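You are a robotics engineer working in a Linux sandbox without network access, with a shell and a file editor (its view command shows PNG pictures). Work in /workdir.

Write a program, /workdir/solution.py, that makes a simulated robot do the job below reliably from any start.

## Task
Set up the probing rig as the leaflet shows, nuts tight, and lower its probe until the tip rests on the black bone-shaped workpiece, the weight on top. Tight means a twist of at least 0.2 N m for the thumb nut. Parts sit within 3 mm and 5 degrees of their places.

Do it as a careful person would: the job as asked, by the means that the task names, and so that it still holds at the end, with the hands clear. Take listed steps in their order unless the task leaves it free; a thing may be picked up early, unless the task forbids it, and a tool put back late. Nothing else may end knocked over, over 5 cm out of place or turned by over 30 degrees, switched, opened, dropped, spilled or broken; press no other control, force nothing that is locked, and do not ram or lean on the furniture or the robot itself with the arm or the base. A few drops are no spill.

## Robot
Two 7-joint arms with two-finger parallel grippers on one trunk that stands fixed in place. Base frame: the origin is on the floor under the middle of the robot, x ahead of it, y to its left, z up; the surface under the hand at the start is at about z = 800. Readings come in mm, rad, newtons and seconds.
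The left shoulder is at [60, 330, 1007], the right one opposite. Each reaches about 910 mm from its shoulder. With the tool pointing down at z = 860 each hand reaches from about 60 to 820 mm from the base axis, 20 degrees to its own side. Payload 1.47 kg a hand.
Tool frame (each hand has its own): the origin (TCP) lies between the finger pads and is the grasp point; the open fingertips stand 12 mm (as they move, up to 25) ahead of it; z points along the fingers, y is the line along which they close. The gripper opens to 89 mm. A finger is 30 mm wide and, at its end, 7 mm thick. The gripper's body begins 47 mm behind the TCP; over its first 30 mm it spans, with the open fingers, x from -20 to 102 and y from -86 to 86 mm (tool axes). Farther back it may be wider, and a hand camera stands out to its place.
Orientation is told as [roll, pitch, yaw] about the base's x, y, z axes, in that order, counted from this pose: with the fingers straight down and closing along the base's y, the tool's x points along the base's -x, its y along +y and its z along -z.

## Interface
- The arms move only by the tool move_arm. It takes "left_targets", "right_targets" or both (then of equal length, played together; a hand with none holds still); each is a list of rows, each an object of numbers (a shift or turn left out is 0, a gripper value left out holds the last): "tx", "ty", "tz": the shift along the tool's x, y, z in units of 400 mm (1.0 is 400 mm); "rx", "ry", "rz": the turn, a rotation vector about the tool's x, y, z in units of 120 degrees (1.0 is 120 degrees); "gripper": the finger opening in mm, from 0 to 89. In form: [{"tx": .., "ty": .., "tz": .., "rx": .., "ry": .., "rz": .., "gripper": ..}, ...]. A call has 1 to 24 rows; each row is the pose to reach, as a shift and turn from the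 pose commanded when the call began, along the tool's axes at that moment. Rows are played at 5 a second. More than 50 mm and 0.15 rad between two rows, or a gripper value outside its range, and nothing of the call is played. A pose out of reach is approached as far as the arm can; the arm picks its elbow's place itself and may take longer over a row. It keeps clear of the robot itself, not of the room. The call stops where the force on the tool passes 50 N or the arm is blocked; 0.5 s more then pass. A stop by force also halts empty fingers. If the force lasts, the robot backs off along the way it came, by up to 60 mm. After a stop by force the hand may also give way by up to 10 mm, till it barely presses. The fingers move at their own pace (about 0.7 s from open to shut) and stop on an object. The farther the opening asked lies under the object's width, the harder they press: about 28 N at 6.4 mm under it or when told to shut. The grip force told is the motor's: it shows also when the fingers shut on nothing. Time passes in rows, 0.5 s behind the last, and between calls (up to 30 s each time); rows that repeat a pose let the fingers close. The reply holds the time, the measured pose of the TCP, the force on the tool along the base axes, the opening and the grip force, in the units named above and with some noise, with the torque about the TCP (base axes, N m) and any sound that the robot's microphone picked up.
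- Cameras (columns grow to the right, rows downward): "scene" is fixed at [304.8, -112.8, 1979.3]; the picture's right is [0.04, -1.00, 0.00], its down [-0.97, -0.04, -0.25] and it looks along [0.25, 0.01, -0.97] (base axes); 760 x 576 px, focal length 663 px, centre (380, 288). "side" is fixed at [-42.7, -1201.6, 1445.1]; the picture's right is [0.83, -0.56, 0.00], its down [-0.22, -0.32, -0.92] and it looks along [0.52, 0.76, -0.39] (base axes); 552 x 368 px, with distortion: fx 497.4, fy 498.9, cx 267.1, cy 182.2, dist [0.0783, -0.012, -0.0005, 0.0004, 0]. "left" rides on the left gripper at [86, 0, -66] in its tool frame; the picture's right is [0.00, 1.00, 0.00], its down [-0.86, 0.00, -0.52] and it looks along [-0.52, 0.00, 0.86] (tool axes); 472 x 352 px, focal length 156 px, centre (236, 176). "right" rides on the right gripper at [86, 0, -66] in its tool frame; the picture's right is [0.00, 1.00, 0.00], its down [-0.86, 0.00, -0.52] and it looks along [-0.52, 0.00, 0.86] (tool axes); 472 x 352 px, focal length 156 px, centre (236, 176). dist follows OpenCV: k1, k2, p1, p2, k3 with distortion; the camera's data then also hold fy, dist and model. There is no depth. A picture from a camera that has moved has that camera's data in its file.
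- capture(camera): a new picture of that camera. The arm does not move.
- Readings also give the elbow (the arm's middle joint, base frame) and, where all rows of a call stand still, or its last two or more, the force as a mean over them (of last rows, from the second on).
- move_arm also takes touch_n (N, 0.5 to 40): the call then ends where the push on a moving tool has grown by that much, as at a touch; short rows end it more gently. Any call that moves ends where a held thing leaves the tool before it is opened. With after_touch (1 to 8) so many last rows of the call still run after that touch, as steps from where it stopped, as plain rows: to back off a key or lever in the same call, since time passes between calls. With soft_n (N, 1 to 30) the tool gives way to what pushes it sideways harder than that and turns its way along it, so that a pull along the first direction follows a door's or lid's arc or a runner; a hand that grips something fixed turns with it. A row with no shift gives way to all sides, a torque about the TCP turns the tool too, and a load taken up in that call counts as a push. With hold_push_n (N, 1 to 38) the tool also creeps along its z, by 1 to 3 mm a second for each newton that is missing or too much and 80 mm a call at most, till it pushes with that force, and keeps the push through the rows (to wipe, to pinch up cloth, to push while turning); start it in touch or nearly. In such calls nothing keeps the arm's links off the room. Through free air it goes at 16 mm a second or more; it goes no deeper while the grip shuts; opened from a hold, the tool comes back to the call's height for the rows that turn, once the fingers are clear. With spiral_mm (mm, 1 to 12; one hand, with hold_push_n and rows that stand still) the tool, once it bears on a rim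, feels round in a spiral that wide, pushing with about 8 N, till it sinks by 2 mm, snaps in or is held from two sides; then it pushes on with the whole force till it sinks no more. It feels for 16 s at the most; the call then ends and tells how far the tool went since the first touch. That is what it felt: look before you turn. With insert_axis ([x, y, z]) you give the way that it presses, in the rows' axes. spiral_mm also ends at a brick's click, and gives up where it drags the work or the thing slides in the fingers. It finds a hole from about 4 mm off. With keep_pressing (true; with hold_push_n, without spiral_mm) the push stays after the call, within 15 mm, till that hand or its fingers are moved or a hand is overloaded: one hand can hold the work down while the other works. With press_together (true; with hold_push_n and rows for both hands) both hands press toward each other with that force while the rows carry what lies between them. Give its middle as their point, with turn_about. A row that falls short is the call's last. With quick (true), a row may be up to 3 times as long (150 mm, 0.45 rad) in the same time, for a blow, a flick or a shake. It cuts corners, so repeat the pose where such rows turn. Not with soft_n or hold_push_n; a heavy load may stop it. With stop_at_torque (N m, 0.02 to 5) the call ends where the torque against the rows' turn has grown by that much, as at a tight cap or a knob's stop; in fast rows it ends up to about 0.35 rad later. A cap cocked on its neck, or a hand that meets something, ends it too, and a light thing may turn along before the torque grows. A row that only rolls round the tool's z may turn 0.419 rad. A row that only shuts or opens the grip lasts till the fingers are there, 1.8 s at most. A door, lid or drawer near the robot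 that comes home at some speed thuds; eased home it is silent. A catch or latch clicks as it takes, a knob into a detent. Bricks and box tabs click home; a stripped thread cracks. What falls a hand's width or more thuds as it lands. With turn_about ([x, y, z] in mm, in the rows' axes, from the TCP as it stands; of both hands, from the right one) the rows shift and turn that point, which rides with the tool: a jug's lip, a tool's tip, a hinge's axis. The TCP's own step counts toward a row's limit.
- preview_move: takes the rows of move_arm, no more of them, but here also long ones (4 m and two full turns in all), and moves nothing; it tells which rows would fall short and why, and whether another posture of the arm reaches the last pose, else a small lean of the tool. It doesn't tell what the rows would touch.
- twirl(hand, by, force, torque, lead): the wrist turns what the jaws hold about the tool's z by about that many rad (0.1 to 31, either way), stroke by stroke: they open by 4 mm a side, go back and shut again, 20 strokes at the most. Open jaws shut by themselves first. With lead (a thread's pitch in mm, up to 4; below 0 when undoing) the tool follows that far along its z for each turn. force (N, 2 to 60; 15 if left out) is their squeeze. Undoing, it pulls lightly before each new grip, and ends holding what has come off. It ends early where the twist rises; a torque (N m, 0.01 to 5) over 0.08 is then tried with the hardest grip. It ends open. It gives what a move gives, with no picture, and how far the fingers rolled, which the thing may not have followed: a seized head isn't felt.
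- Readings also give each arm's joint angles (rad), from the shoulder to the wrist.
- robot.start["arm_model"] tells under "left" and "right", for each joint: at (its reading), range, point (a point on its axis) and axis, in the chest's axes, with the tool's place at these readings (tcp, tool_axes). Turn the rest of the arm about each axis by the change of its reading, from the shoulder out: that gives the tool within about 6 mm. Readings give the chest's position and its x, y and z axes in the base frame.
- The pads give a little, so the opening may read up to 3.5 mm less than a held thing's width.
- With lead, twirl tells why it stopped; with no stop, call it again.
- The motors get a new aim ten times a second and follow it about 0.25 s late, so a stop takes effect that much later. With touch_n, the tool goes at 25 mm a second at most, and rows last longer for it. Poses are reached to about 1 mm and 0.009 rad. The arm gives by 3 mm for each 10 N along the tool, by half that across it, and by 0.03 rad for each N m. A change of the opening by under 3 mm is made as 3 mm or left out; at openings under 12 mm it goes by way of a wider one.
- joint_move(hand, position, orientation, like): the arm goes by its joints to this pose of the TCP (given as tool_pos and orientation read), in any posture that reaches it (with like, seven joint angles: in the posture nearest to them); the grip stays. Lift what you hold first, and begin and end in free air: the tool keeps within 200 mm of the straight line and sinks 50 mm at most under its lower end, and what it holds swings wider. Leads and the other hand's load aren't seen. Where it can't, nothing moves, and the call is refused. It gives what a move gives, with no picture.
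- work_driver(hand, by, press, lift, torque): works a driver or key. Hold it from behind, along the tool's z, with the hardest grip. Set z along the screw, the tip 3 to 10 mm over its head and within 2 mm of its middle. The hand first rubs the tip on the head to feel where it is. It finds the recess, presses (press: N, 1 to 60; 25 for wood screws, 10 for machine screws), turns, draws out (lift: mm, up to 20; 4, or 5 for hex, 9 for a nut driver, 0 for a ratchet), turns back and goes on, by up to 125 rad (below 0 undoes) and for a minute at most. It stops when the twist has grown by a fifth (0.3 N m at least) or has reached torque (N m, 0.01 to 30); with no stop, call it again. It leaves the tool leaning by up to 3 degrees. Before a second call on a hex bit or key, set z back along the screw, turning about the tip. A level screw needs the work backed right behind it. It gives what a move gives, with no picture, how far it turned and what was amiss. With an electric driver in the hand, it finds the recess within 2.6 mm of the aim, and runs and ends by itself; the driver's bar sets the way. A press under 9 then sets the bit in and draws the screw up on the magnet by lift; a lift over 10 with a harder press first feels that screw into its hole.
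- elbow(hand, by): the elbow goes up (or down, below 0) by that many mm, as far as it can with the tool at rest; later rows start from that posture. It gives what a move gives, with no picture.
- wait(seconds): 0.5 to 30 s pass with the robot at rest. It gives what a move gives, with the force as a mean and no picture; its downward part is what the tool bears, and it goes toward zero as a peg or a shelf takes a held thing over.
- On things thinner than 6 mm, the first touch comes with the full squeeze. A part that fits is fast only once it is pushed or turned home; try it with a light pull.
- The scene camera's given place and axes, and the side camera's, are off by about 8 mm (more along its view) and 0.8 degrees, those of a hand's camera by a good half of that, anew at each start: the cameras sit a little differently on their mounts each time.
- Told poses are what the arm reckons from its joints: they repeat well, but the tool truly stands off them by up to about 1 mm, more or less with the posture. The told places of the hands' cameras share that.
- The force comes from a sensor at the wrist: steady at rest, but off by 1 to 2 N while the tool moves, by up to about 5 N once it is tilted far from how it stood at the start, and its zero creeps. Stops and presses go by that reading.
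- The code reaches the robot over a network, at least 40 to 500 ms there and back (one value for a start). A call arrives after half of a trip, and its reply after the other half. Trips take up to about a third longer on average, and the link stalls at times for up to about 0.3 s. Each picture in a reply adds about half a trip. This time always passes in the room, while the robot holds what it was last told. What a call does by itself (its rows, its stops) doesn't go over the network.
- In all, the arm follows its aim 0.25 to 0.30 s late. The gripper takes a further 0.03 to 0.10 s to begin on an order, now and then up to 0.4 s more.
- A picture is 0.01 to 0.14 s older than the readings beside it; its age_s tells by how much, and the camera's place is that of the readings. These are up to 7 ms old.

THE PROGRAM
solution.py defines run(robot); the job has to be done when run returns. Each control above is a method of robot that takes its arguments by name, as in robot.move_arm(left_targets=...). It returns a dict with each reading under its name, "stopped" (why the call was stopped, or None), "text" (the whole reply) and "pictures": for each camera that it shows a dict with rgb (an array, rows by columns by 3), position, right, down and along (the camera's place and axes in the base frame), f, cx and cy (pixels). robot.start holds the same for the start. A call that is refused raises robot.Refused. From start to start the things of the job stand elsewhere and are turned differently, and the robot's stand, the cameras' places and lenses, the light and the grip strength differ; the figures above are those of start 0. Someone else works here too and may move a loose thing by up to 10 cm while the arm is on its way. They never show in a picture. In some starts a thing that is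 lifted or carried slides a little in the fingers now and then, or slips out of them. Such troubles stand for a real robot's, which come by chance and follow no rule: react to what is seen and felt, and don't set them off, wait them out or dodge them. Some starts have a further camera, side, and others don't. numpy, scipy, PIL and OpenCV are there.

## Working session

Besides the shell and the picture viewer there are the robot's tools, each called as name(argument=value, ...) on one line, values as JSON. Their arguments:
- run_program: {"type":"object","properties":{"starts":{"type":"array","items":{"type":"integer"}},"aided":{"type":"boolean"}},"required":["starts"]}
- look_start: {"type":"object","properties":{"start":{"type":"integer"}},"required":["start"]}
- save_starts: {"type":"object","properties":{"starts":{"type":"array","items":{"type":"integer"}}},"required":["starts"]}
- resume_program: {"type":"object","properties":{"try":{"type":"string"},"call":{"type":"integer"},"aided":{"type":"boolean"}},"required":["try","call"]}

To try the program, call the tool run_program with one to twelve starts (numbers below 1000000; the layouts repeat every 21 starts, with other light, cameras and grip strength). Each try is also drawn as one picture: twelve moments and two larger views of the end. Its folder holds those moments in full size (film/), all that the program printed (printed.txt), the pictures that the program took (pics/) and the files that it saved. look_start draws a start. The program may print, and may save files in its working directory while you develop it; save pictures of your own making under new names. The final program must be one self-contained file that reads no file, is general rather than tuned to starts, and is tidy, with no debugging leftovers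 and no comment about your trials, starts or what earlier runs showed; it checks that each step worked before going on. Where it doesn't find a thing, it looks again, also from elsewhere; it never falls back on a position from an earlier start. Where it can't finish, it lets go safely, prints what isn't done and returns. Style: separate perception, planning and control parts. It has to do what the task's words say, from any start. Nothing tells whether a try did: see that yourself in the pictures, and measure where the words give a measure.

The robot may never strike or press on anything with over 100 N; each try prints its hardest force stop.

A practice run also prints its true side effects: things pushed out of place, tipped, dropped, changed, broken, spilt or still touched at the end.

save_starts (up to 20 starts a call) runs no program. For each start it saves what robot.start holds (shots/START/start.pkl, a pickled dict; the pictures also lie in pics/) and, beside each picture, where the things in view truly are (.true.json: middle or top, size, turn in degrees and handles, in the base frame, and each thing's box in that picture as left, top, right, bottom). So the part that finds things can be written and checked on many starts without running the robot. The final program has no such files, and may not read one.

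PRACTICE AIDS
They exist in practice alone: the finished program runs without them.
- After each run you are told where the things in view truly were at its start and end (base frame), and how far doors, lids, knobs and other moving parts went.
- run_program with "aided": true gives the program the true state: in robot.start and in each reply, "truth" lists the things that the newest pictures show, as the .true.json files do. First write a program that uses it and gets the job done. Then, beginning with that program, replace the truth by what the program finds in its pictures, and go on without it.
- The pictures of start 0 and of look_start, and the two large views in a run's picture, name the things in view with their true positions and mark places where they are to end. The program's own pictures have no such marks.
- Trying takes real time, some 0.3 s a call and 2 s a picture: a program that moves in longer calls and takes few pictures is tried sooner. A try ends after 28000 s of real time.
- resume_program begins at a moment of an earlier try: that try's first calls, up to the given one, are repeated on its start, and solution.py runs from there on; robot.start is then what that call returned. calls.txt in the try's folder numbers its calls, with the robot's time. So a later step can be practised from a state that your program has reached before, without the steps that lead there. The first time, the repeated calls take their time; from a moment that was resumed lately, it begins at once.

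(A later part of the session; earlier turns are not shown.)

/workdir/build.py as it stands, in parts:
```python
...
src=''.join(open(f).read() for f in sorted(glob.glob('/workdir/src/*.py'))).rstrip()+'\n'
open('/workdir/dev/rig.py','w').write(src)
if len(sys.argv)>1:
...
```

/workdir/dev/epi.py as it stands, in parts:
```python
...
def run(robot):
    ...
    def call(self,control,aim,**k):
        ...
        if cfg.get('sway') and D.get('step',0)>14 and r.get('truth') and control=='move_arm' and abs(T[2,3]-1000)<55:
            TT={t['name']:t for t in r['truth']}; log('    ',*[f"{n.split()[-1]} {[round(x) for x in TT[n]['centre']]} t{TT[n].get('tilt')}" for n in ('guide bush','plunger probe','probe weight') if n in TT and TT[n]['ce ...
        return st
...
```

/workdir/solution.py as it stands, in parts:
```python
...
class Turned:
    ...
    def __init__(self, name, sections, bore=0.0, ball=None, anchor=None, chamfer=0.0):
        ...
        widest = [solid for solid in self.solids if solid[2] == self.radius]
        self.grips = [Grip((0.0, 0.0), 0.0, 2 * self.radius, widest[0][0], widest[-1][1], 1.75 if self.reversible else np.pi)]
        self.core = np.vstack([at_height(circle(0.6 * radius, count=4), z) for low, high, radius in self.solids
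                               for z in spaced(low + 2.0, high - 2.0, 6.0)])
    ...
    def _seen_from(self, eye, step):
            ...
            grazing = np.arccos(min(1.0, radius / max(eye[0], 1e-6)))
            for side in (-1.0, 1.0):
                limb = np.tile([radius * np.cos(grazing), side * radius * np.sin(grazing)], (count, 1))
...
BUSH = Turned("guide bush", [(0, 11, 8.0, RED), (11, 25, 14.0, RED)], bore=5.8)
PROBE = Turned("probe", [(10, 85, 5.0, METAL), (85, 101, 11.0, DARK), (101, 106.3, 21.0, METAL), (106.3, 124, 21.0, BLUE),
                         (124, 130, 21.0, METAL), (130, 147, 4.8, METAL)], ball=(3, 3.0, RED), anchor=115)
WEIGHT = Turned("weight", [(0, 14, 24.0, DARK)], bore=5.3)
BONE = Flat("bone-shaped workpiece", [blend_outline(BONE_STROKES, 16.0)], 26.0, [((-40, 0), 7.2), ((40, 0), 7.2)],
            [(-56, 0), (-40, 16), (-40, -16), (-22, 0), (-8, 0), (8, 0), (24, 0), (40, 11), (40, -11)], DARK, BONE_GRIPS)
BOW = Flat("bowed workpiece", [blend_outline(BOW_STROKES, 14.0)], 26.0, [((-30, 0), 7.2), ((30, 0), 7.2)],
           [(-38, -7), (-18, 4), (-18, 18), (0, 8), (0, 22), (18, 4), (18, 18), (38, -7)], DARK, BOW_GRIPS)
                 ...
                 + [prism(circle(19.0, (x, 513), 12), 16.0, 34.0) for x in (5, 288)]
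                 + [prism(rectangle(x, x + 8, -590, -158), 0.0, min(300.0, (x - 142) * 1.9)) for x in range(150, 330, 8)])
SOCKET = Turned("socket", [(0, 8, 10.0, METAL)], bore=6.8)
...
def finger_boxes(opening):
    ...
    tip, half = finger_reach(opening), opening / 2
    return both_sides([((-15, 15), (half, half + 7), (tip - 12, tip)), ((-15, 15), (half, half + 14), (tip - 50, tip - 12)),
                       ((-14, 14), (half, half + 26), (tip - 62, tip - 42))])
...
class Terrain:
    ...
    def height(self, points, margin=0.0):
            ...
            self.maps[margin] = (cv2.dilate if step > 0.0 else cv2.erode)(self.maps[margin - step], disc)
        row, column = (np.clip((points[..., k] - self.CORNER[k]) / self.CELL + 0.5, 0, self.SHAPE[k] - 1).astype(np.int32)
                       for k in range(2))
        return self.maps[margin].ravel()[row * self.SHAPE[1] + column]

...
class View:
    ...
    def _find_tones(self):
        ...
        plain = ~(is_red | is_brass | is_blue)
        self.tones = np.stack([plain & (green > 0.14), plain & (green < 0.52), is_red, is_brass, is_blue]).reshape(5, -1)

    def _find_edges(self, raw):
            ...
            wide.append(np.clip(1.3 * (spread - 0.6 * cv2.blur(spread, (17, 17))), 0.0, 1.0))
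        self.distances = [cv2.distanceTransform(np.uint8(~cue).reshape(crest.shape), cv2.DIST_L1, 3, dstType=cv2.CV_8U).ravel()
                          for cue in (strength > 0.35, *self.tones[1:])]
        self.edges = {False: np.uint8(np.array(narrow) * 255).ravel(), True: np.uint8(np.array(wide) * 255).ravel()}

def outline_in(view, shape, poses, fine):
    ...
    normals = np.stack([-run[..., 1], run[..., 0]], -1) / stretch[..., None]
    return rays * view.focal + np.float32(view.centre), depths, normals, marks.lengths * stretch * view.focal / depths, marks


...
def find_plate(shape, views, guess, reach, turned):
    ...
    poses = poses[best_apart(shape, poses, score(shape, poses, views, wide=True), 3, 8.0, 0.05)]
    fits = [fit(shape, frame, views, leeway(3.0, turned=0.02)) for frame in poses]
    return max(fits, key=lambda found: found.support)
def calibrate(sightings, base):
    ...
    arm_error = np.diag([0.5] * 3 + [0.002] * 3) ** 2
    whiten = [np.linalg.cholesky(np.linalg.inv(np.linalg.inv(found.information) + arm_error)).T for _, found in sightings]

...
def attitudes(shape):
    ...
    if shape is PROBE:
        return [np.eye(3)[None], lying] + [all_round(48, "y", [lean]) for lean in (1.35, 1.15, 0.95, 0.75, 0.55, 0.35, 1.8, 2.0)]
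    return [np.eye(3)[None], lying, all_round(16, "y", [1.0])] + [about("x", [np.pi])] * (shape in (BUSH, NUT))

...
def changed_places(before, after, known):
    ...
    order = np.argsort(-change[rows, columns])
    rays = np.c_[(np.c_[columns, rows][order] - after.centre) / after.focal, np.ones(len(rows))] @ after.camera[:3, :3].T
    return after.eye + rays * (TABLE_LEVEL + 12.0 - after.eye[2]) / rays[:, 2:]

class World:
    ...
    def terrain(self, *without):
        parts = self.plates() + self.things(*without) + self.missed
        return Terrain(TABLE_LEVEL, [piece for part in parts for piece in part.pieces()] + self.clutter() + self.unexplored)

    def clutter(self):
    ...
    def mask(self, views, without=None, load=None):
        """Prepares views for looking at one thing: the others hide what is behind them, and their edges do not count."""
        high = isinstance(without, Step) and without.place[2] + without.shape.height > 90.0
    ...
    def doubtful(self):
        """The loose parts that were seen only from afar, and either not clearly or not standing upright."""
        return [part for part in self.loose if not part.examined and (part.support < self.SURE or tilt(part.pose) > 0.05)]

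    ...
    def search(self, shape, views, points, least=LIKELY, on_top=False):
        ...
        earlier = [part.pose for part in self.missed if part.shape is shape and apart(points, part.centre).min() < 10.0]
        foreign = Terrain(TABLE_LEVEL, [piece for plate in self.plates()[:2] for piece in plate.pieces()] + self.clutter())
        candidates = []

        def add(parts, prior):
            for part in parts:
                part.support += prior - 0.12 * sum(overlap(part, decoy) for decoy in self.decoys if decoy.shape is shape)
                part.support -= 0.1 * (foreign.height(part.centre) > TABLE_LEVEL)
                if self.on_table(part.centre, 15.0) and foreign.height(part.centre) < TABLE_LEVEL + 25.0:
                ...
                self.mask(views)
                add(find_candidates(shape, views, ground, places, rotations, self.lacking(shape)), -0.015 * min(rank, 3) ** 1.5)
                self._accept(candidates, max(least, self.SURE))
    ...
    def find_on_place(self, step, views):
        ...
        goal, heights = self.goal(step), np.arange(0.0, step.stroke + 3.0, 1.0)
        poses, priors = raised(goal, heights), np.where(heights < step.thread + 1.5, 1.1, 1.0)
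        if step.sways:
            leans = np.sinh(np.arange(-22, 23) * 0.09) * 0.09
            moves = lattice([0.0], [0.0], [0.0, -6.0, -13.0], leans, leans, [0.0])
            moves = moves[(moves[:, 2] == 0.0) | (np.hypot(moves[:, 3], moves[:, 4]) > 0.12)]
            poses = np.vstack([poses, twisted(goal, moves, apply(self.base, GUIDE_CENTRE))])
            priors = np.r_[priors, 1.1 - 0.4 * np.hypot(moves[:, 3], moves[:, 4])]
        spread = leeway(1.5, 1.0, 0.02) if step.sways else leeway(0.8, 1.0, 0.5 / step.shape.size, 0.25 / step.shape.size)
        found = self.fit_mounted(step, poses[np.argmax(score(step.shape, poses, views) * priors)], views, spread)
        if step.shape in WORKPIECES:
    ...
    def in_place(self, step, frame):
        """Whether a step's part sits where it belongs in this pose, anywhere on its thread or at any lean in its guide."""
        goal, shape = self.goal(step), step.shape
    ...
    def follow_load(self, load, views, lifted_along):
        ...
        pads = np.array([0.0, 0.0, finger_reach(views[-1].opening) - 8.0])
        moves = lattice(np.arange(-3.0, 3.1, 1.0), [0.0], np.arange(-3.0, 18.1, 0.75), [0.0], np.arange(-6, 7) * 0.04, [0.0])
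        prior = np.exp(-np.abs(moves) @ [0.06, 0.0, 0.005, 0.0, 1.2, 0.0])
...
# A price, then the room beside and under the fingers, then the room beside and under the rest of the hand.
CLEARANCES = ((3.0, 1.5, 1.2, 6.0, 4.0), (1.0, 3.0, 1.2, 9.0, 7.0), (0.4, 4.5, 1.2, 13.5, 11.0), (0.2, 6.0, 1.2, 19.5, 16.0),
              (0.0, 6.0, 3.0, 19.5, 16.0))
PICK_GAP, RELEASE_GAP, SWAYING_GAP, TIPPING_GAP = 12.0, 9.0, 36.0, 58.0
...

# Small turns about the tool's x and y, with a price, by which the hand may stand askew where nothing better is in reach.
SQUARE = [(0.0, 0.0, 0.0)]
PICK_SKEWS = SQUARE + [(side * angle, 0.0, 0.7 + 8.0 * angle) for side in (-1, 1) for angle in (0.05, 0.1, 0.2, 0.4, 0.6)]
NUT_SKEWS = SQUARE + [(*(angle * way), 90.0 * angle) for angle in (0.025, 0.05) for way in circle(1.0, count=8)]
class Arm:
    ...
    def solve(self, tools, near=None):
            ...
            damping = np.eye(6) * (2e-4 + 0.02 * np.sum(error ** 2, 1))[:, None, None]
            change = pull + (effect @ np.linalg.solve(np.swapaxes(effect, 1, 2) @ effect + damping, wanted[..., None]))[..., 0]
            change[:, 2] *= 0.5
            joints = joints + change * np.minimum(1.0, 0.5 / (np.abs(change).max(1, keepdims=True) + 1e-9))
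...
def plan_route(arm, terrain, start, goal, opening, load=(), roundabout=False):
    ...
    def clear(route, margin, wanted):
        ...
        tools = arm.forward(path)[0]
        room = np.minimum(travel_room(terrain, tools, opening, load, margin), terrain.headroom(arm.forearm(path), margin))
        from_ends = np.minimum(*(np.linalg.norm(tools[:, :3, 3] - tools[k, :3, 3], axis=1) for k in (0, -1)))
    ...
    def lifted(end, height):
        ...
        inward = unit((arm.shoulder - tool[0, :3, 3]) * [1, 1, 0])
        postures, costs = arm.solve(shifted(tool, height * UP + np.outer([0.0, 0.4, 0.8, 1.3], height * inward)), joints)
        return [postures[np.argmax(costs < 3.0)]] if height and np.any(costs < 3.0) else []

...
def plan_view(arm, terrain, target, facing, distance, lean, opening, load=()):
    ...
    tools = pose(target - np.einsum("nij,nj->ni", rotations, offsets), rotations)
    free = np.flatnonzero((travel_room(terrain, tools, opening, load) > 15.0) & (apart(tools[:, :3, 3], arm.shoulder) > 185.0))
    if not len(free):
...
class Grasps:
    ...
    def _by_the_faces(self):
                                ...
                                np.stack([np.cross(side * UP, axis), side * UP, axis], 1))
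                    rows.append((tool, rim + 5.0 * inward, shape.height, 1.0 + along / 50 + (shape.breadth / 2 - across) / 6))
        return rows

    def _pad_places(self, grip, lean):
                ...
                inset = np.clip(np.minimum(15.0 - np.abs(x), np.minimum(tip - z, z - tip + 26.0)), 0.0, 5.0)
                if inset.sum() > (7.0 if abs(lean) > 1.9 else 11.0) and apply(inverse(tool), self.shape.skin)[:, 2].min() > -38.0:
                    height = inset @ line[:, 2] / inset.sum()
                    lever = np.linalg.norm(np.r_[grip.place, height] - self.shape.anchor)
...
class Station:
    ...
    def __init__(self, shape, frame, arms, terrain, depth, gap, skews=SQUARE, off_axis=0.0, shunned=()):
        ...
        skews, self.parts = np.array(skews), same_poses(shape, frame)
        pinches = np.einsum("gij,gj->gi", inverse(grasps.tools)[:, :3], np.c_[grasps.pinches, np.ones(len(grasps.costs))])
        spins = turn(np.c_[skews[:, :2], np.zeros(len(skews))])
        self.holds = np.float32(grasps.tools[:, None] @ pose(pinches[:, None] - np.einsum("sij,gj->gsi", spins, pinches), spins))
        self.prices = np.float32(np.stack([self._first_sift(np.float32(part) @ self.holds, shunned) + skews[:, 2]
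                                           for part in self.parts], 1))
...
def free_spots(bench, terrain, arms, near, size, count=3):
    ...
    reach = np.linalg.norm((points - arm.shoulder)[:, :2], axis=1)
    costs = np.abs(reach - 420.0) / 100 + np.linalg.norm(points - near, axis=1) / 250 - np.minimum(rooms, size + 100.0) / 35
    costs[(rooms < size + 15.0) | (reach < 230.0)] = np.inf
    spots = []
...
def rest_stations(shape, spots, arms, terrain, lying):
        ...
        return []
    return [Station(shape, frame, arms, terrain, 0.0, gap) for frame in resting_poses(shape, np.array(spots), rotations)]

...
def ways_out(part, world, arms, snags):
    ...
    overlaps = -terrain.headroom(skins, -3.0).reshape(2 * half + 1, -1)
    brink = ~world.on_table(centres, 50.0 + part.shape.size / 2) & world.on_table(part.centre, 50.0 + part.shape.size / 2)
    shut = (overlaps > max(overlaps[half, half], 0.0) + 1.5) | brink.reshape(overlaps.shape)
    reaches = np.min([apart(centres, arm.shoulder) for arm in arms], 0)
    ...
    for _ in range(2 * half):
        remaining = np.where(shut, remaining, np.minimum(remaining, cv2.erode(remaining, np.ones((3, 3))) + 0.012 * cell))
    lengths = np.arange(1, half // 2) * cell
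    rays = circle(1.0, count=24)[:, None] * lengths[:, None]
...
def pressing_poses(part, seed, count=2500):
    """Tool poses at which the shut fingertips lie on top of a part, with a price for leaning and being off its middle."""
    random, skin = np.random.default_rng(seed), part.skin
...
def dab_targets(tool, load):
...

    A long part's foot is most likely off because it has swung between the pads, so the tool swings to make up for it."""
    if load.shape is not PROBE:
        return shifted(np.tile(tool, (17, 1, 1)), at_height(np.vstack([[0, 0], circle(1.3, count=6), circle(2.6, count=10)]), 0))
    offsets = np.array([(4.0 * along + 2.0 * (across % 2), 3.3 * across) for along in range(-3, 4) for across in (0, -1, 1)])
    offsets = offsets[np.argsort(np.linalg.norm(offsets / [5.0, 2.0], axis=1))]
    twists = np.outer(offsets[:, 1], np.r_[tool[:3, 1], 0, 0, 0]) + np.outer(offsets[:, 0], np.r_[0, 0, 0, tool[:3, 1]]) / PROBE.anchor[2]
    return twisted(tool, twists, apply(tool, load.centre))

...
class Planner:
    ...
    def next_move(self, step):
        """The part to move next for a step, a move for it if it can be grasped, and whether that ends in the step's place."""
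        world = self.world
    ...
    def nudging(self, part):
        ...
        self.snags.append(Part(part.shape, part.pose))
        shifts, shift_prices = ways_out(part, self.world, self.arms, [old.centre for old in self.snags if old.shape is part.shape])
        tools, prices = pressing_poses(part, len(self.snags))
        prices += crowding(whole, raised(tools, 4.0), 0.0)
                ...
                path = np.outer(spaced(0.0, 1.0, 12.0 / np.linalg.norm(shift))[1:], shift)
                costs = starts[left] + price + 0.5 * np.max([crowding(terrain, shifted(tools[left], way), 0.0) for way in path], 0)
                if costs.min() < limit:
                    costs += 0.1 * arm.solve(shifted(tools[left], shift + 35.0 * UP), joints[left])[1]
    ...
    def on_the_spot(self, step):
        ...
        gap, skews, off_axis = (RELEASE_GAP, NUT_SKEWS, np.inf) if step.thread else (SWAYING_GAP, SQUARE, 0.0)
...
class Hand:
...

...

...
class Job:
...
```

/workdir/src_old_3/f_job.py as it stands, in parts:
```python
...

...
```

```bash
cd /workdir; cp solution.py /tmp/before.py; cat > /tmp/wrap.py <<'XX'
import sys; sys.path.insert(0,'/workdir/dev')
from ed import *
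# pure line breaks: break the line before the given text, aligned to the innermost open bracket
def brk(f,start,before):
    L=open(f).read().split('\n'); idx=[i for i,l in enumerate(L) if start in l and len(l)>120]; assert len(idx)==1,(start,idx)
    i=idx[0]; l=L[i]; k=l.rindex(before); head=l[:k].rstrip(); stack=[]
    for j,c in enumerate(head):
        if c in '([{': stack.append(j)
        elif c in ')]}' and stack: stack.pop()
    col=stack[-1]+1 if stack else len(l)-len(l.lstrip())
    if not stack: print('no bracket:',l)
    L[i:i+1]=[head,' '*col+l[k:]]; open(f,'w').write('\n'.join(L))
sub(B,'''        self.grips = [Grip((0.0, 0.0), 0.0, 2 * self.radius, widest[0][0], widest[-1][1], 1.75 if self.reversible else np.pi)]
''','''        most_lean = 1.75 if self.reversible else np.pi
        self.grips = [Grip((0.0, 0.0), 0.0, 2 * self.radius, widest[0][0], widest[-1][1], most_lean)]
''')
sub(B,'''(101, 106.3, 21.0, METAL), (106.3, 124, 21.0, BLUE),
                         (124, 130, 21.0, METAL), (130, 147, 4.8, METAL)], ball''','''(101, 106.3, 21.0, METAL),
                         (106.3, 124, 21.0, BLUE), (124, 130, 21.0, METAL), (130, 147, 4.8, METAL)],
               ball''')
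sub(B,'(40, 11), (40, -11)], DARK, BONE_GRIPS)','(40, 11), (40, -11)],\n            DARK, BONE_GRIPS)')
brk(B,'+ [prism(rectangle(x, x + 8','for x in')
brk(B,'return both_sides([((-15','((-15, 15), (half, half + 14)')
sub(B,'''        row, column = (np.clip((points[..., k] - self.CORNER[k]) / self.CELL + 0.5, 0, self.SHAPE[k] - 1).astype(np.int32)
                       for k in range(2))
''','''        cells = ((points[..., k] - self.CORNER[k]) / self.CELL + 0.5 for k in range(2))
        row, column = (np.clip(cell, 0, count - 1).astype(np.int32) for cell, count in zip(cells, self.SHAPE))
''')
sub(C,'''        self.tones = np.stack([plain & (green > 0.14), plain & (green < 0.52), is_red, is_brass, is_blue]).reshape(5, -1)
''','''        is_metal, is_dark = plain & (green > 0.14), plain & (green < 0.52)
        self.tones = np.stack([is_metal, is_dark, is_red, is_brass, is_blue]).reshape(5, -1)
''')
sub(C,'''        self.distances = [cv2.distanceTransform(np.uint8(~cue).reshape(crest.shape), cv2.DIST_L1, 3, dstType=cv2.CV_8U).ravel()
                          for cue in (strength > 0.35, *self.tones[1:])]
''','''        blanks = [np.uint8(~cue).reshape(crest.shape) for cue in (strength > 0.35, *self.tones[1:])]
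        self.distances = [cv2.distanceTransform(blank, cv2.DIST_L1, 3, dstType=cv2.CV_8U).ravel() for blank in blanks]
''')
sub(C,'''    return rays * view.focal + np.float32(view.centre), depths, normals, marks.lengths * stretch * view.focal / depths, marks
''','''    lengths = marks.lengths * stretch * view.focal / depths
    return rays * view.focal + np.float32(view.centre), depths, normals, lengths, marks
''')
brk(C,'whiten = [','for _, found')
sub(C,'''        return [np.eye(3)[None], lying] + [all_round(48, "y", [lean]) for lean in (1.35, 1.15, 0.95, 0.75, 0.55, 0.35, 1.8, 2.0)]
''','''        leaning = [all_round(48, "y", [lean]) for lean in (1.35, 1.15, 0.95, 0.75, 0.55, 0.35, 1.8, 2.0)]
        return [np.eye(3)[None], lying, *leaning]
''')
sub(C,'''    rays = np.c_[(np.c_[columns, rows][order] - after.centre) / after.focal, np.ones(len(rows))] @ after.camera[:3, :3].T
''','''    rays = at_height((np.c_[columns, rows][order] - after.centre) / after.focal, 1.0) @ after.camera[:3, :3].T
''')
sub(C,'''        parts = self.plates() + self.things(*without) + self.missed
        return Terrain(TABLE_LEVEL, [piece for part in parts for piece in part.pieces()] + self.clutter() + self.unexplored)
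''','''        pieces = [piece for part in self.plates() + self.things(*without) + self.missed for piece in part.pieces()]
        return Terrain(TABLE_LEVEL, pieces + self.clutter() + self.unexplored)
''')
sub(C,'the others hide what is behind them, and their edges do not count."""','the others hide what is behind them; their edges do not count."""')
brk(C,'return [part for part in self.loose if not part.examined','if not part.examined')
sub(C,'''        foreign = Terrain(TABLE_LEVEL, [piece for plate in self.plates()[:2] for piece in plate.pieces()] + self.clutter())
''','''        boards = [piece for plate in self.plates()[:2] for piece in plate.pieces()]
        foreign = Terrain(TABLE_LEVEL, boards + self.clutter())
        decoys = [decoy for decoy in self.decoys if decoy.shape is shape]
''')
sub(C,'for decoy in self.decoys if decoy.shape is shape)\n                part.support -=','for decoy in decoys)\n                part.support -=')
brk(C,'add(find_candidates(','-0.015')
sub(C,'''        spread = leeway(1.5, 1.0, 0.02) if step.sways else leeway(0.8, 1.0, 0.5 / step.shape.size, 0.25 / step.shape.size)
''','')
sub(C,'''np.where(heights < step.thread + 1.5, 1.1, 1.0)
        if step.sways:
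''','''np.where(heights < step.thread + 1.5, 1.1, 1.0)
        spread = leeway(0.8, 1.0, 0.5 / step.shape.size, 0.25 / step.shape.size)
        if step.sways:
            spread = leeway(1.5, 1.0, 0.02)
''')
sub(C,"""sits where it belongs in this pose, anywhere on its thread or at any lean in its guide.""","""is in its place in this pose, anywhere on its thread or at any lean in its guide.""")
brk(C,'moves = lattice(np.arange(-3.0, 3.1','[0.0], np.arange(-6, 7)')
sub(D,'''(0.4, 4.5, 1.2, 13.5, 11.0), (0.2, 6.0, 1.2, 19.5, 16.0),
              (0.0,''','''(0.4, 4.5, 1.2, 13.5, 11.0),
              (0.2, 6.0, 1.2, 19.5, 16.0), (0.0,''')
sub(D,'by which the hand may stand askew where nothing better is in reach.','by which the hand may stand askew for want of a better way.')
brk(D,'PICK_SKEWS = ','for side in')
sub(D,'''            change = pull + (effect @ np.linalg.solve(np.swapaxes(effect, 1, 2) @ effect + damping, wanted[..., None]))[..., 0]
''','''            weights = np.linalg.solve(np.swapaxes(effect, 1, 2) @ effect + damping, wanted[..., None])
            change = pull + (effect @ weights)[..., 0]
''')
brk(D,'room = np.minimum(travel_room','terrain.headroom(arm')
sub(D,'''        postures, costs = arm.solve(shifted(tool, height * UP + np.outer([0.0, 0.4, 0.8, 1.3], height * inward)), joints)
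''','''        shifts = height * (UP + np.outer([0.0, 0.4, 0.8, 1.3], inward))
        postures, costs = arm.solve(shifted(tool, shifts), joints)
''')
brk(D,'free = np.flatnonzero((travel_room','& (apart')
sub(D,'''                    rows.append((tool, rim + 5.0 * inward, shape.height, 1.0 + along / 50 + (shape.breadth / 2 - across) / 6))
''','''                    cost = 1.0 + along / 50 + (shape.breadth / 2 - across) / 6
                    rows.append((tool, rim + 5.0 * inward, shape.height, cost))
''')
sub(D,'''                if inset.sum() > (7.0 if abs(lean) > 1.9 else 11.0) and apply(inverse(tool), self.shape.skin)[:, 2].min() > -38.0:
''','''                firm = inset.sum() > (7.0 if abs(lean) > 1.9 else 11.0)
                if firm and apply(inverse(tool), self.shape.skin)[:, 2].min() > -38.0:
''')
sub(D,'np.c_[grasps.pinches, np.ones(len(grasps.costs))])','at_height(grasps.pinches, 1.0))')
sub(D,'''        self.holds = np.float32(grasps.tools[:, None] @ pose(pinches[:, None] - np.einsum("sij,gj->gsi", spins, pinches), spins))
''','''        about_pinches = pose(pinches[:, None] - np.einsum("sij,gj->gsi", spins, pinches), spins)
        self.holds = np.float32(grasps.tools[:, None] @ about_pinches)
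''')
sub(D,'''    costs = np.abs(reach - 420.0) / 100 + np.linalg.norm(points - near, axis=1) / 250 - np.minimum(rooms, size + 100.0) / 35
''','''    costs = (np.abs(reach - 420.0) / 100 + np.linalg.norm(points - near, axis=1) / 250
             - np.minimum(rooms, size + 100.0) / 35)
''')
brk(D,'return [Station(shape, frame, arms, terrain, 0.0, gap)','for frame in')
sub(D,'''    brink = ~world.on_table(centres, 50.0 + part.shape.size / 2) & world.on_table(part.centre, 50.0 + part.shape.size / 2)
''','''    border = 50.0 + part.shape.size / 2
    brink = ~world.on_table(centres, border) & world.on_table(part.centre, border)
''')
sub(D,'''        remaining = np.where(shut, remaining, np.minimum(remaining, cv2.erode(remaining, np.ones((3, 3))) + 0.012 * cell))
''','''        by_neighbour = cv2.erode(remaining, np.ones((3, 3))) + 0.012 * cell
        remaining = np.where(shut, remaining, np.minimum(remaining, by_neighbour))
''')
sub(D,'with a price for leaning and being off its middle."""','with a price for leaning or being off centre."""')
sub(D,'''    A long part's foot is most likely off because it has swung between the pads, so the tool swings to make up for it."""''','''    A long part's foot is most likely off because it has swung between the pads, so the tool swings the other way."""''')
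sub(D,'''        return shifted(np.tile(tool, (17, 1, 1)), at_height(np.vstack([[0, 0], circle(1.3, count=6), circle(2.6, count=10)]), 0))
''','''        return shifted(tool, at_height(np.vstack([[0.0, 0.0], circle(1.3, count=6), circle(2.6, count=10)]), 0.0))
''')
brk(D,'offsets = np.array([(4.0','for along in')
sub(D,'''    twists = np.outer(offsets[:, 1], np.r_[tool[:3, 1], 0, 0, 0]) + np.outer(offsets[:, 0], np.r_[0, 0, 0, tool[:3, 1]]) / PROBE.anchor[2]
''','''    twists = np.c_[np.outer(offsets[:, 1], tool[:3, 1]), np.outer(offsets[:, 0] / PROBE.anchor[2], tool[:3, 1])]
''')
sub(D,"""a move for it if it can be grasped, and whether that ends in the step's place.""","""a move for it if it can be grasped, and whether that move mounts it.""")
sub(D,'''        shifts, shift_prices = ways_out(part, self.world, self.arms, [old.centre for old in self.snags if old.shape is part.shape])
''','''        snags = [old.centre for old in self.snags if old.shape is part.shape]
        shifts, shift_prices = ways_out(part, self.world, self.arms, snags)
''')
sub(D,'''                costs = starts[left] + price + 0.5 * np.max([crowding(terrain, shifted(tools[left], way), 0.0) for way in path], 0)
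''','''                crowded = np.max([crowding(terrain, shifted(tools[left], way), 0.0) for way in path], 0)
                costs = starts[left] + price + 0.5 * crowded
''')
sub(D,'''0.0, gap, skews, off_axis,
                       self.shunned)''','''0.0, gap, skews,
                       off_axis, self.shunned)''')
sub(D,'''        tools = pose(foot + np.outer(heights, UP) + directions * (WIDE_OPEN / 2 - STUD.radius - slack)[:, None], rotations)
''','''        ahead = WIDE_OPEN / 2 - STUD.radius - slack
        tools = pose(foot + np.outer(heights, UP) + directions * ahead[:, None], rotations)
''')
sub(D,'''        for price, parts in ((0.5, [plate for plate in world.plates() if plate.shape is not BASE]), (0.15, world.loose)):
''','''        plates = [plate for plate in world.plates() if plate.shape is not BASE]
        for price, parts in ((0.5, plates), (0.15, world.loose)):
''')
sub(E,'tells why the call stopped early, if it did."""','tells why it stopped early, if it did."""')
sub(E,'''        legs = int(gap(self.aim, target)[0] // (24 * step)) + 1
        return any(self.line(leg, step, touch_n=force) for leg in between(self.aim, target, np.arange(1, legs + 1) / legs))
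''','''        count = int(gap(self.aim, target)[0] // (24 * step)) + 1
        legs = between(self.aim, target, np.arange(1, count + 1) / count)
        return any(self.line(leg, step, touch_n=force) for leg in legs)
''')
sub(E,'''        return self.play(shifted(self.aim @ pose(np.zeros(3), about("z", shares * angle)), np.outer(shares, shift)), **options)
''','''        turned = self.aim @ pose(np.zeros(3), about("z", shares * angle))
        return self.play(shifted(turned, np.outer(shares, shift)), **options)
''')
sub(E,"""stroke by stroke; `seat` is the tool's place there.""","""stroke by stroke, till the tool is at `seat`.""")
brk(F,'TRAY_SIGHTS = [','(-110, 470)')
brk(F,'OUTER_SIGHTS = [','(-130, 30)')
sub(F,'''            self.planner, self.base_home = Planner(self.world, [hand.arm for hand in self.hands]), self.world.base[:3, 3]
''','''            self.planner = Planner(self.world, [hand.arm for hand in self.hands])
            self.base_home = self.world.base[:3, 3]
''')
sub(F,'''                 if world.on_table(spot, -10.0) and min(apart''','''                 if world.on_table(spot, -10.0)
                 and min(apart''')
sub(F,'''        if short[2, 3] > 5.0 or not hand.take(Part(part.shape, shifted(move.hold, short[:3, 3] * [1.0, 0.0, 1.0])), move.width):
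''','''        load = Part(part.shape, shifted(move.hold, short[:3, 3] * [1.0, 0.0, 1.0]))
        if short[2, 3] > 5.0 or not hand.take(load, move.width):
''')
sub(F,'how it sits in the fingers; gives the views taken on the way down."""','how it sits in the fingers; gives the views taken on the way."""')
sub(F,'giving the motion that would right it; then looks how the part leans."""','giving the motion that would right it; then looks how it leans."""')
XX
python3 /tmp/wrap.py; awk 'length>120{print FILENAME":"FNR": "$0}' src/*; python3 build.py final; python3 build.py; diff /tmp/before.py solution.py | grep '^>' | grep -E "^> +(for|if|&|-0|\[0.0\]|terrain|\(\(|\(-1)" ; cat dev/epi.py | head -80
```

```text
src/b_shapes.py:287:                  + [prism(rectangle(x, x + 8, -590, -158), 0.0, min(300.0, (x - 142) * 1.9)) for x in range(150, 330, 8)])
src/b_shapes.py:312:     return both_sides([((-15, 15), (half, half + 7), (tip - 12, tip)), ((-15, 15), (half, half + 14), (tip - 50, tip - 12)),
src/b_shapes.py:373:         row, column = (np.clip((points[..., k] - self.CORNER[k]) / self.CELL + 0.5, 0, self.SHAPE[k] - 1).astype(np.int32)
src/c_perception.py:84:         self.tones = np.stack([plain & (green > 0.14), plain & (green < 0.52), is_red, is_brass, is_blue]).reshape(5, -1)
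src/c_perception.py:107:         self.distances = [cv2.distanceTransform(np.uint8(~cue).reshape(crest.shape), cv2.DIST_L1, 3, dstType=cv2.CV_8U).ravel()
src/c_perception.py:124:     return rays * view.focal + np.float32(view.centre), depths, normals, marks.lengths * stretch * view.focal / depths, marks
src/c_perception.py:303:     whiten = [np.linalg.cholesky(np.linalg.inv(np.linalg.inv(found.information) + arm_error)).T for _, found in sightings]
src/c_perception.py:402:         return [np.eye(3)[None], lying] + [all_round(48, "y", [lean]) for lean in (1.35, 1.15, 0.95, 0.75, 0.55, 0.35, 1.8, 2.0)]
src/c_perception.py:437:     rays = np.c_[(np.c_[columns, rows][order] - after.centre) / after.focal, np.ones(len(rows))] @ after.camera[:3, :3].T
src/c_perception.py:488:         return Terrain(TABLE_LEVEL, [piece for part in parts for piece in part.pieces()] + self.clutter() + self.unexplored)
src/c_perception.py:529:         """Prepares views for looking at one thing: the others hide what is behind them, and their edges do not count."""
src/c_perception.py:545:         return [part for part in self.loose if not part.examined and (part.support < self.SURE or tilt(part.pose) > 0.05)]
src/c_perception.py:600:         foreign = Terrain(TABLE_LEVEL, [piece for plate in self.plates()[:2] for piece in plate.pieces()] + self.clutter())
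src/c_perception.py:605:                 part.support += prior - 0.12 * sum(overlap(part, decoy) for decoy in self.decoys if decoy.shape is shape)
src/c_perception.py:615:                 add(find_candidates(shape, views, ground, places, rotations, self.lacking(shape)), -0.015 * min(rank, 3) ** 1.5)
src/c_perception.py:713:         spread = leeway(1.5, 1.0, 0.02) if step.sways else leeway(0.8, 1.0, 0.5 / step.shape.size, 0.25 / step.shape.size)
src/c_perception.py:731:         """Whether a step's part sits where it belongs in this pose, anywhere on its thread or at any lean in its guide."""
src/c_perception.py:807:         moves = lattice(np.arange(-3.0, 3.1, 1.0), [0.0], np.arange(-3.0, 18.1, 0.75), [0.0], np.arange(-6, 7) * 0.04, [0.0])
src/d_planning.py:6: CLEARANCES = ((3.0, 1.5, 1.2, 6.0, 4.0), (1.0, 3.0, 1.2, 9.0, 7.0), (0.4, 4.5, 1.2, 13.5, 11.0), (0.2, 6.0, 1.2, 19.5, 16.0),
src/d_planning.py:17: # Small turns about the tool's x and y, with a price, by which the hand may stand askew where nothing better is in reach.
src/d_planning.py:19: PICK_SKEWS = SQUARE + [(side * angle, 0.0, 0.7 + 8.0 * angle) for side in (-1, 1) for angle in (0.05, 0.1, 0.2, 0.4, 0.6)]
src/d_planning.py:68:             change = pull + (effect @ np.linalg.solve(np.swapaxes(effect, 1, 2) @ effect + damping, wanted[..., None]))[..., 0]
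src/d_planning.py:152:         room = np.minimum(travel_room(terrain, tools, opening, load, margin), terrain.headroom(arm.forearm(path), margin))
src/d_planning.py:161:         postures, costs = arm.solve(shifted(tool, height * UP + np.outer([0.0, 0.4, 0.8, 1.3], height * inward)), joints)
src/d_planning.py:181:     free = np.flatnonzero((travel_room(terrain, tools, opening, load) > 15.0) & (apart(tools[:, :3, 3], arm.shoulder) > 185.0))
src/d_planning.py:230:                     rows.append((tool, rim + 5.0 * inward, shape.height, 1.0 + along / 50 + (shape.breadth / 2 - across) / 6))
src/d_planning.py:249:                 if inset.sum() > (7.0 if abs(lean) > 1.9 else 11.0) and apply(inverse(tool), self.shape.skin)[:, 2].min() > -38.0:
src/d_planning.py:294:         pinches = np.einsum("gij,gj->gi", inverse(grasps.tools)[:, :3], np.c_[grasps.pinches, np.ones(len(grasps.costs))])
src/d_planning.py:296:         self.holds = np.float32(grasps.tools[:, None] @ pose(pinches[:, None] - np.einsum("sij,gj->gsi", spins, pinches), spins))
src/d_planning.py:405:     costs = np.abs(reach - 420.0) / 100 + np.linalg.norm(points - near, axis=1) / 250 - np.minimum(rooms, size + 100.0) / 35
src/d_planning.py:428:     return [Station(shape, frame, arms, terrain, 0.0, gap) for frame in resting_poses(shape, np.array(spots), rotations)]
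src/d_planning.py:466:     brink = ~world.on_table(centres, 50.0 + part.shape.size / 2) & world.on_table(part.centre, 50.0 + part.shape.size / 2)
src/d_planning.py:476:         remaining = np.where(shut, remaining, np.minimum(remaining, cv2.erode(remaining, np.ones((3, 3))) + 0.012 * cell))
src/d_planning.py:486:     """Tool poses at which the shut fingertips lie on top of a part, with a price for leaning and being off its middle."""
src/d_planning.py:505:     A long part's foot is most likely off because it has swung between the pads, so the tool swings to make up for it."""
src/d_planning.py:507:         return shifted(np.tile(tool, (17, 1, 1)), at_height(np.vstack([[0, 0], circle(1.3, count=6), circle(2.6, count=10)]), 0))
src/d_planning.py:508:     offsets = np.array([(4.0 * along + 2.0 * (across % 2), 3.3 * across) for along in range(-3, 4) for across in (0, -1, 1)])
src/d_planning.py:510:     twists = np.outer(offsets[:, 1], np.r_[tool[:3, 1], 0, 0, 0]) + np.outer(offsets[:, 0], np.r_[0, 0, 0, tool[:3, 1]]) / PROBE.anchor[2]
src/d_planning.py:529:         """The part to move next for a step, a move for it if it can be grasped, and whether that ends in the step's place."""
src/d_planning.py:554:         shifts, shift_prices = ways_out(part, self.world, self.arms, [old.centre for old in self.snags if old.shape is part.shape])
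src/d_planning.py:568:                 costs = starts[left] + price + 0.5 * np.max([crowding(terrain, shifted(tools[left], way), 0.0) for way in path], 0)
src/d_planning.py:591:         seat = Station(step.shape, self.world.goal(step), self.arms, self.world.terrain(step), 0.0, gap, skews, off_axis,
src/d_planning.py:625:         tools = pose(foot + np.outer(heights, UP) + directions * (WIDE_OPEN / 2 - STUD.radius - slack)[:, None], rotations)
src/d_planning.py:631:         for price, parts in ((0.5, [plate for plate in world.plates() if plate.shape is not BASE]), (0.15, world.loose)):
src/e_control.py:48:         """Makes a call, keeping track of the commanded pose and the load; tells why the call stopped early, if it did."""
src/e_control.py:85:         return any(self.line(leg, step, touch_n=force) for leg in between(self.aim, target, np.arange(1, legs + 1) / legs))
src/e_control.py:96:         return self.play(shifted(self.aim @ pose(np.zeros(3), about("z", shares * angle)), np.outer(shares, shift)), **options)
src/e_control.py:283:         """Turns the nut between the open fingers down to its seat, stroke by stroke; `seat` is the tool's place there."""
src/f_job.py:12: TRAY_SIGHTS = [(-110, 190), (-10, 190), (85, 190), (85, 330), (-10, 330), (-110, 330), (-110, 470), (-10, 470), (85, 470)]
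src/f_job.py:13: OUTER_SIGHTS = [(40, 560), (-130, 580), (-270, 500), (-270, 340), (-270, 180), (-270, 30), (-130, 30), (10, 30), (140, 60)]
src/f_job.py:56:             self.planner, self.base_home = Planner(self.world, [hand.arm for hand in self.hands]), self.world.base[:3, 3]
src/f_job.py:145:                  if world.on_table(spot, -10.0) and min(apart(spot, hand.arm.shoulder) for hand in self.hands) < FARTHEST_REACH]
src/f_job.py:231:         if short[2, 3] > 5.0 or not hand.take(Part(part.shape, shifted(move.hold, short[:3, 3] * [1.0, 0.0, 1.0])), move.width):
src/f_job.py:239:         """Brings the load over its target and checks how it sits in the fingers; gives the views taken on the way down."""
src/f_job.py:313:         """Has an open hand round a swaying part, giving the motion that would right it; then looks how the part leans."""
import pickle,time,traceback,os,sys,json
np.set_printoptions(precision=2,suppress=True,linewidth=220)
_real_run = run
_SH={s.name:s for s in (DOWEL,ROUND,BALL,COLUMN,NUT,BUSH,PROBE,WEIGHT,BONE,BOW,BRIDGE)}
_NM={'locating dowel':DOWEL,'bone-shaped workpiece':BONE,'bowed workpiece':BOW,'round workpiece':ROUND,'datum ball':BALL,'bridge column':COLUMN,'probe bridge':BRIDGE,'guide bush':BUSH,'plunger probe':PROBE,'probe weight':WEIGHT}
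_ALL=list(STUDS)+STEPS
def run(robot):
    logf=open('log.txt','w'); D=dict(n=0,t=0,truth=None,pic=0,cpu=time.process_time(),depth=0); os.makedirs('dbg',exist_ok=True)
    def log(*a): print(f"[{D['n']} {D['t']:.0f}s c{time.process_time()-D['cpu']:.0f}]",*a,file=logf,flush=True)
    G=globals(); G['_log']=log; G['_D']=D
    cfg=json.load(open('/workdir/cfg.json')) if os.path.exists('/workdir/cfg.json') else {}
    state=None
    if robot.start['t']>1 and cfg.get('resume'):
        state=min((pickle.load(open(f'/workdir/runs/{p}.pkl'.replace(':','/dbg/step'),'rb')) for p in cfg['resume']),key=lambda st:sum(np.linalg.norm(h[2][:3,3]-robot.start[n+'_tool_pos']) for h,n in zip(st['hands'],('left','right')))); D['n']=state['n']
    start=dict(state['start']) if state else robot.start
    if state: start.update({k:v for k,v in robot.start.items() if k not in('pictures','arm_model')})
    class Rec:
        Refused=robot.Refused
        def __getattr__(s,name):
            def f(**k):
                D['n']+=1
                if D['n']-D.get('n0',D['n'])>cfg.get('most',650): log('SETBACK dev limit'); raise SystemExit
                try: r=getattr(robot,name)(**k)
                except robot.Refused as e: log('NOTE REFUSED',name,str(e)[:20]); raise
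                if name=='capture':
                    D['pic']+=1; D['truth']=r.get('truth'); D['rgb']=r['pictures'][k['camera']]
                else: D['t']=r['t']
                return r
            return f
    Rec.start=start
    _call=Hand.call
    def call(self,control,aim,**k):
        try: st=_call(self,control,aim,**k)
        except Setback: log(self.name[0],control[:5],'slip at',self.tool[:3,3].round(1),f'w{self.opening:.1f}'); raise
        T=self.tool; r=self.reply
        o={a:(np.round(b,2) if a!='hand' else b) for a,b in k.items() if 'targets' not in a and a not in('position','orientation','like','hand','seconds')}
        rows=k.get(self.name+'_targets')
        if 'like' in k and np.abs(self.joints-k['like']).max()>0.15: log('NOTE posture',(self.joints-k['like']).round(2))
        log(self.name[0],control[:5],len(rows) if rows else '',*[f'{a}={b}' for a,b in o.items()],'at',T[:3,3].round(1),'err',(T[:3,3]-aim[:3,3]).round(1),(turn_vector(T[:3,:3]@aim[:3,:3].T)*1000).round(0),'F',self.read('contact_force').round(1),f'w{self.opening:.1f}',f"Tz{self.read('wrist_torque')[2]:.2f} j{self.joints[6]:.1f}" if 'stop_at_torque' in k or 'hold_push_n' in k else '',('STOP '+str(st).split('hand):')[-1].split(';')[0].replace('the force on the tool changed by as much as was asked','touch')) if st else '',('\n      '+' | '.join(l for l in r['text'].split('\n') if not l.startswith(('t:','left_','right_','chest')))[:900]+f" torque {self.read('wrist_torque')}") if control=='twirl' or 'spiral_mm' in k or 'sound' in r['text'] or 'heard' in r['text'] else '')
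        if cfg.get('sway') and D.get('step',0)>14 and r.get('truth') and control=='move_arm' and abs(T[2,3]-1000)<55:
            TT={t['name']:t for t in r['truth']}; log('    ',*[f"{n.split()[-1]} {[round(x) for x in TT[n]['centre']]} t{TT[n].get('tilt')}" for n in ('guide bush','plunger probe','probe weight') if n in TT and TT[n]['centre'][2]>890])
        return st
    Hand.call=call
    _look=Hand.look
    def look(self):
        v=_look(self); v.n=D['n']; v.rgb=D['rgb']['rgb']; v.truth=D['truth']
        pickle.dump(dict(picture=D['rgb'],told=v.told,seat=self.seat,tool=v.tool,opening=v.opening,truth=D['truth'],load=self.load and (self.load.shape.name,self.load.pose),world=snap_world(D['job'].world)),open(f"dbg/v{D['n']:04d}.pkl",'wb'))
        return v
    Hand.look=look
    def terr(shape,P):
        if not D['truth']: return ''
        if shape in(BASE_PRINT,):
            T=[t for t in D['truth'] if 'base' in t['name']]
            return f"TRUTH {(P[:2,3]-T[0]['centre'][:2]).round(1)} yaw {np.degrees(heading(P)):.2f}/{T[0]['yaw']}" if T else ''
        T=[t for t in D['truth'] if _NM.get(t['name']) is shape]
        if not T: return ''
        c=apply(P,[0,0,shape.height/2]) if shape.round else apply(P,shape.anchor)
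        t=min(T,key=lambda t:np.linalg.norm(c-t['centre'])); return f"TRUTH {(c-t['centre']).round(1)} tilt {np.degrees(tilt(P)):.1f}/{t['tilt']}"
    _fit=fit
    def fit_(shape,frame,views,*a,**k):
        f=_fit(shape,frame,views,*a,**k); who=sys._getframe(1).f_code.co_name
        if who=='refit_resting': who=sys._getframe(2).f_code.co_name
        if who not in('refine','judged','find_plate','follow_tray') and (who!='gone' or f.support<.3 and f.seen>60):
            log('  fit',who,shape.name[:6],f'sup {f.support:.2f} seen {f.seen:.0f}','moved',(apply(f.pose,shape.anchor)-apply(frame,shape.anchor)).round(1),(turn_vector(f.pose[:3,:3]@frame[:3,:3].T)*1000).round(0),terr(shape,f.pose))
        return f
    G['fit']=fit_
    def snap_world(w):
        return w and dict(base=w.base,bench=w.bench,trays=list(w.trays),loose=[(p.shape.name,p.pose,p.support,p.examined) for p in w.loose],decoys=[(p.shape.name,p.pose) for p in w.decoys],missed=[(p.shape.name,p.pose) for p in w.missed],mounted={_ALL.index(s):P for s,P in w.mounted.items()},unexplored=w.unexplored)
    def found(w): return ' '.join(f'{p.shape.name[:4]} {p.centre.round(0)} t{np.degrees(tilt(p.pose)):.0f} {p.support:.2f};' for p in w.loose).replace('. ',' ').replace('.]',']')
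    _do=Job.do
    def do(self,step):
        if self.finished(step): return
        i=D['step']=STEPS.index(step); log('=== STEP',i,step.shape.name); D['n0']=D['n']
        pickle.dump(dict(n=D['n'],start={k:v for k,v in start.items() if k!='truth'},world=snap_world(self.world),hands=[(h.seat,h.mount,h.aim) for h in self.hands],hand=self.hands.index(self.hand),tightened=[_ALL.index(s) for s in self.tightened]),open(f'dbg/step{i:02d}'+('b' if os.path.exists(f'dbg/step{i:02d}.pkl') else '')+'.pkl','wb'))
        if i>cfg.get('last',99): raise SystemExit
        return _do(self,step)
    Job.do=do
    _plan=Planner.next_move
    def plan(self,step):
        r=_plan(self,step); part,m,direct=r[:3]; L=lambda T:np.degrees(np.arccos(np.clip(-T[2,2],-1,1)))*np.sign(T[2,0]+1e-3)Traceback (most recent call last):
  File "/tmp/wrap.py", line 22, in <module>
    brk(B,'+ [prism(rectangle(x, x + 8','for x in')
    ~~~^^^^^^^^^^^^^^^^^^^^^^^^^^^^^^^^^^^^^^^^^^^^
  File "/tmp/wrap.py", line 5, in brk
    L=open(f).read().split('\n'); idx=[i for i,l in enumerate(L) if start in l and len(l)>120]; assert len(idx)==1,(start,idx)
      ~~~~^^^
FileNotFoundError: [Errno 2] No such file or directory: 'b_shapes.py'
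```

```bash
cd /workdir; python3 - <<'X'
s=open('/tmp/wrap.py').read()
a=s.index("sub(B,'''        self.grips"); b=s.index("brk(B,'+ [prism")
s=s[:a]+s[b:]
s=s.replace("def brk(f,start,before):\n","def brk(f,start,before):\n    f='/workdir/src/'+f\n")
open('/tmp/wrap.py','w').write(s)
X
python3 /tmp/wrap.py; awk 'length>120{print FILENAME":"FNR": "$0}' src/* | head; python3 build.py final; python3 build.py; diff /tmp/before.py solution.py | grep '^>' | grep -E -B1 "^> +(for|if|&|-0|\[0.0\]|terrain|\(\(|\(-1)" | head -50; python3 -c "import ast;ast.parse(open('/workdir/solution.py').read())"; cd dev; python3 -c "
from rig import *
t=pose([500,0,900],tool_rotation(0.3,1.4)); print(dab_targets(t,Part(WEIGHT,np.eye(4))).shape, dab_targets(t,Part(PROBE,np.eye(4))).shape)"
```

```text
>                  + [prism(rectangle(x, x + 8, -590, -158), 0.0, min(300.0, (x - 142) * 1.9))
>                     for x in range(150, 330, 8)])
>     return both_sides([((-15, 15), (half, half + 7), (tip - 12, tip)),
>                        ((-15, 15), (half, half + 14), (tip - 50, tip - 12)),
--
>     whiten = [np.linalg.cholesky(np.linalg.inv(np.linalg.inv(found.information) + arm_error)).T
>               for _, found in sightings]
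--
>         return [part for part in self.loose
>                 if not part.examined and (part.support < self.SURE or tilt(part.pose) > 0.05)]
>         boards = [piece for plate in self.plates()[:2] for piece in plate.pieces()]
>         foreign = Terrain(TABLE_LEVEL, boards + self.clutter())
--
>                 add(find_candidates(shape, views, ground, places, rotations, self.lacking(shape)),
>                     -0.015 * min(rank, 3) ** 1.5)
--
>         moves = lattice(np.arange(-3.0, 3.1, 1.0), [0.0], np.arange(-3.0, 18.1, 0.75),
>                         [0.0], np.arange(-6, 7) * 0.04, [0.0])
--
> PICK_SKEWS = SQUARE + [(side * angle, 0.0, 0.7 + 8.0 * angle)
>                        for side in (-1, 1) for angle in (0.05, 0.1, 0.2, 0.4, 0.6)]
--
>         room = np.minimum(travel_room(terrain, tools, opening, load, margin),
>                           terrain.headroom(arm.forearm(path), margin))
--
>     free = np.flatnonzero((travel_room(terrain, tools, opening, load) > 15.0)
>                           & (apart(tools[:, :3, 3], arm.shoulder) > 185.0))
--
>                 firm = inset.sum() > (7.0 if abs(lean) > 1.9 else 11.0)
>                 if firm and apply(inverse(tool), self.shape.skin)[:, 2].min() > -38.0:
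--
>     return [Station(shape, frame, arms, terrain, 0.0, gap)
>             for frame in resting_poses(shape, np.array(spots), rotations)]
--
>     offsets = np.array([(4.0 * along + 2.0 * (across % 2), 3.3 * across)
>                         for along in range(-3, 4) for across in (0, -1, 1)])
--
>         plates = [plate for plate in world.plates() if plate.shape is not BASE]
>         for price, parts in ((0.5, plates), (0.15, world.loose)):
--
> TRAY_SIGHTS = [(-110, 190), (-10, 190), (85, 190), (85, 330), (-10, 330), (-110, 330),
>                (-110, 470), (-10, 470), (85, 470)]
> OUTER_SIGHTS = [(40, 560), (-130, 580), (-270, 500), (-270, 340), (-270, 180), (-270, 30),
>                 (-130, 30), (10, 30), (140, 60)]
--
>             self.base_home = self.world.base[:3, 3]
>                  if world.on_table(spot, -10.0)
--
>         load = Part(part.shape, shifted(move.hold, short[:3, 3] * [1.0, 0.0, 1.0]))
>         if short[2, 3] > 5.0 or not hand.take(load, move.width):
(17, 4, 4) (21, 4, 4)
```

```bash
cd /workdir; echo '{}' > cfg.json; python3 build.py final; cp solution.py dev/solution_037.py; grep -n "open(\|pickle\|truth" solution.py; wc solution.py
```

```text
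323:        return points, tangents, lengths * self._open(points, eye), places, areas * self._open(places, eye), tones
325:    def _open(self, points, eye):
  2905  17491 152989 solution.py
```

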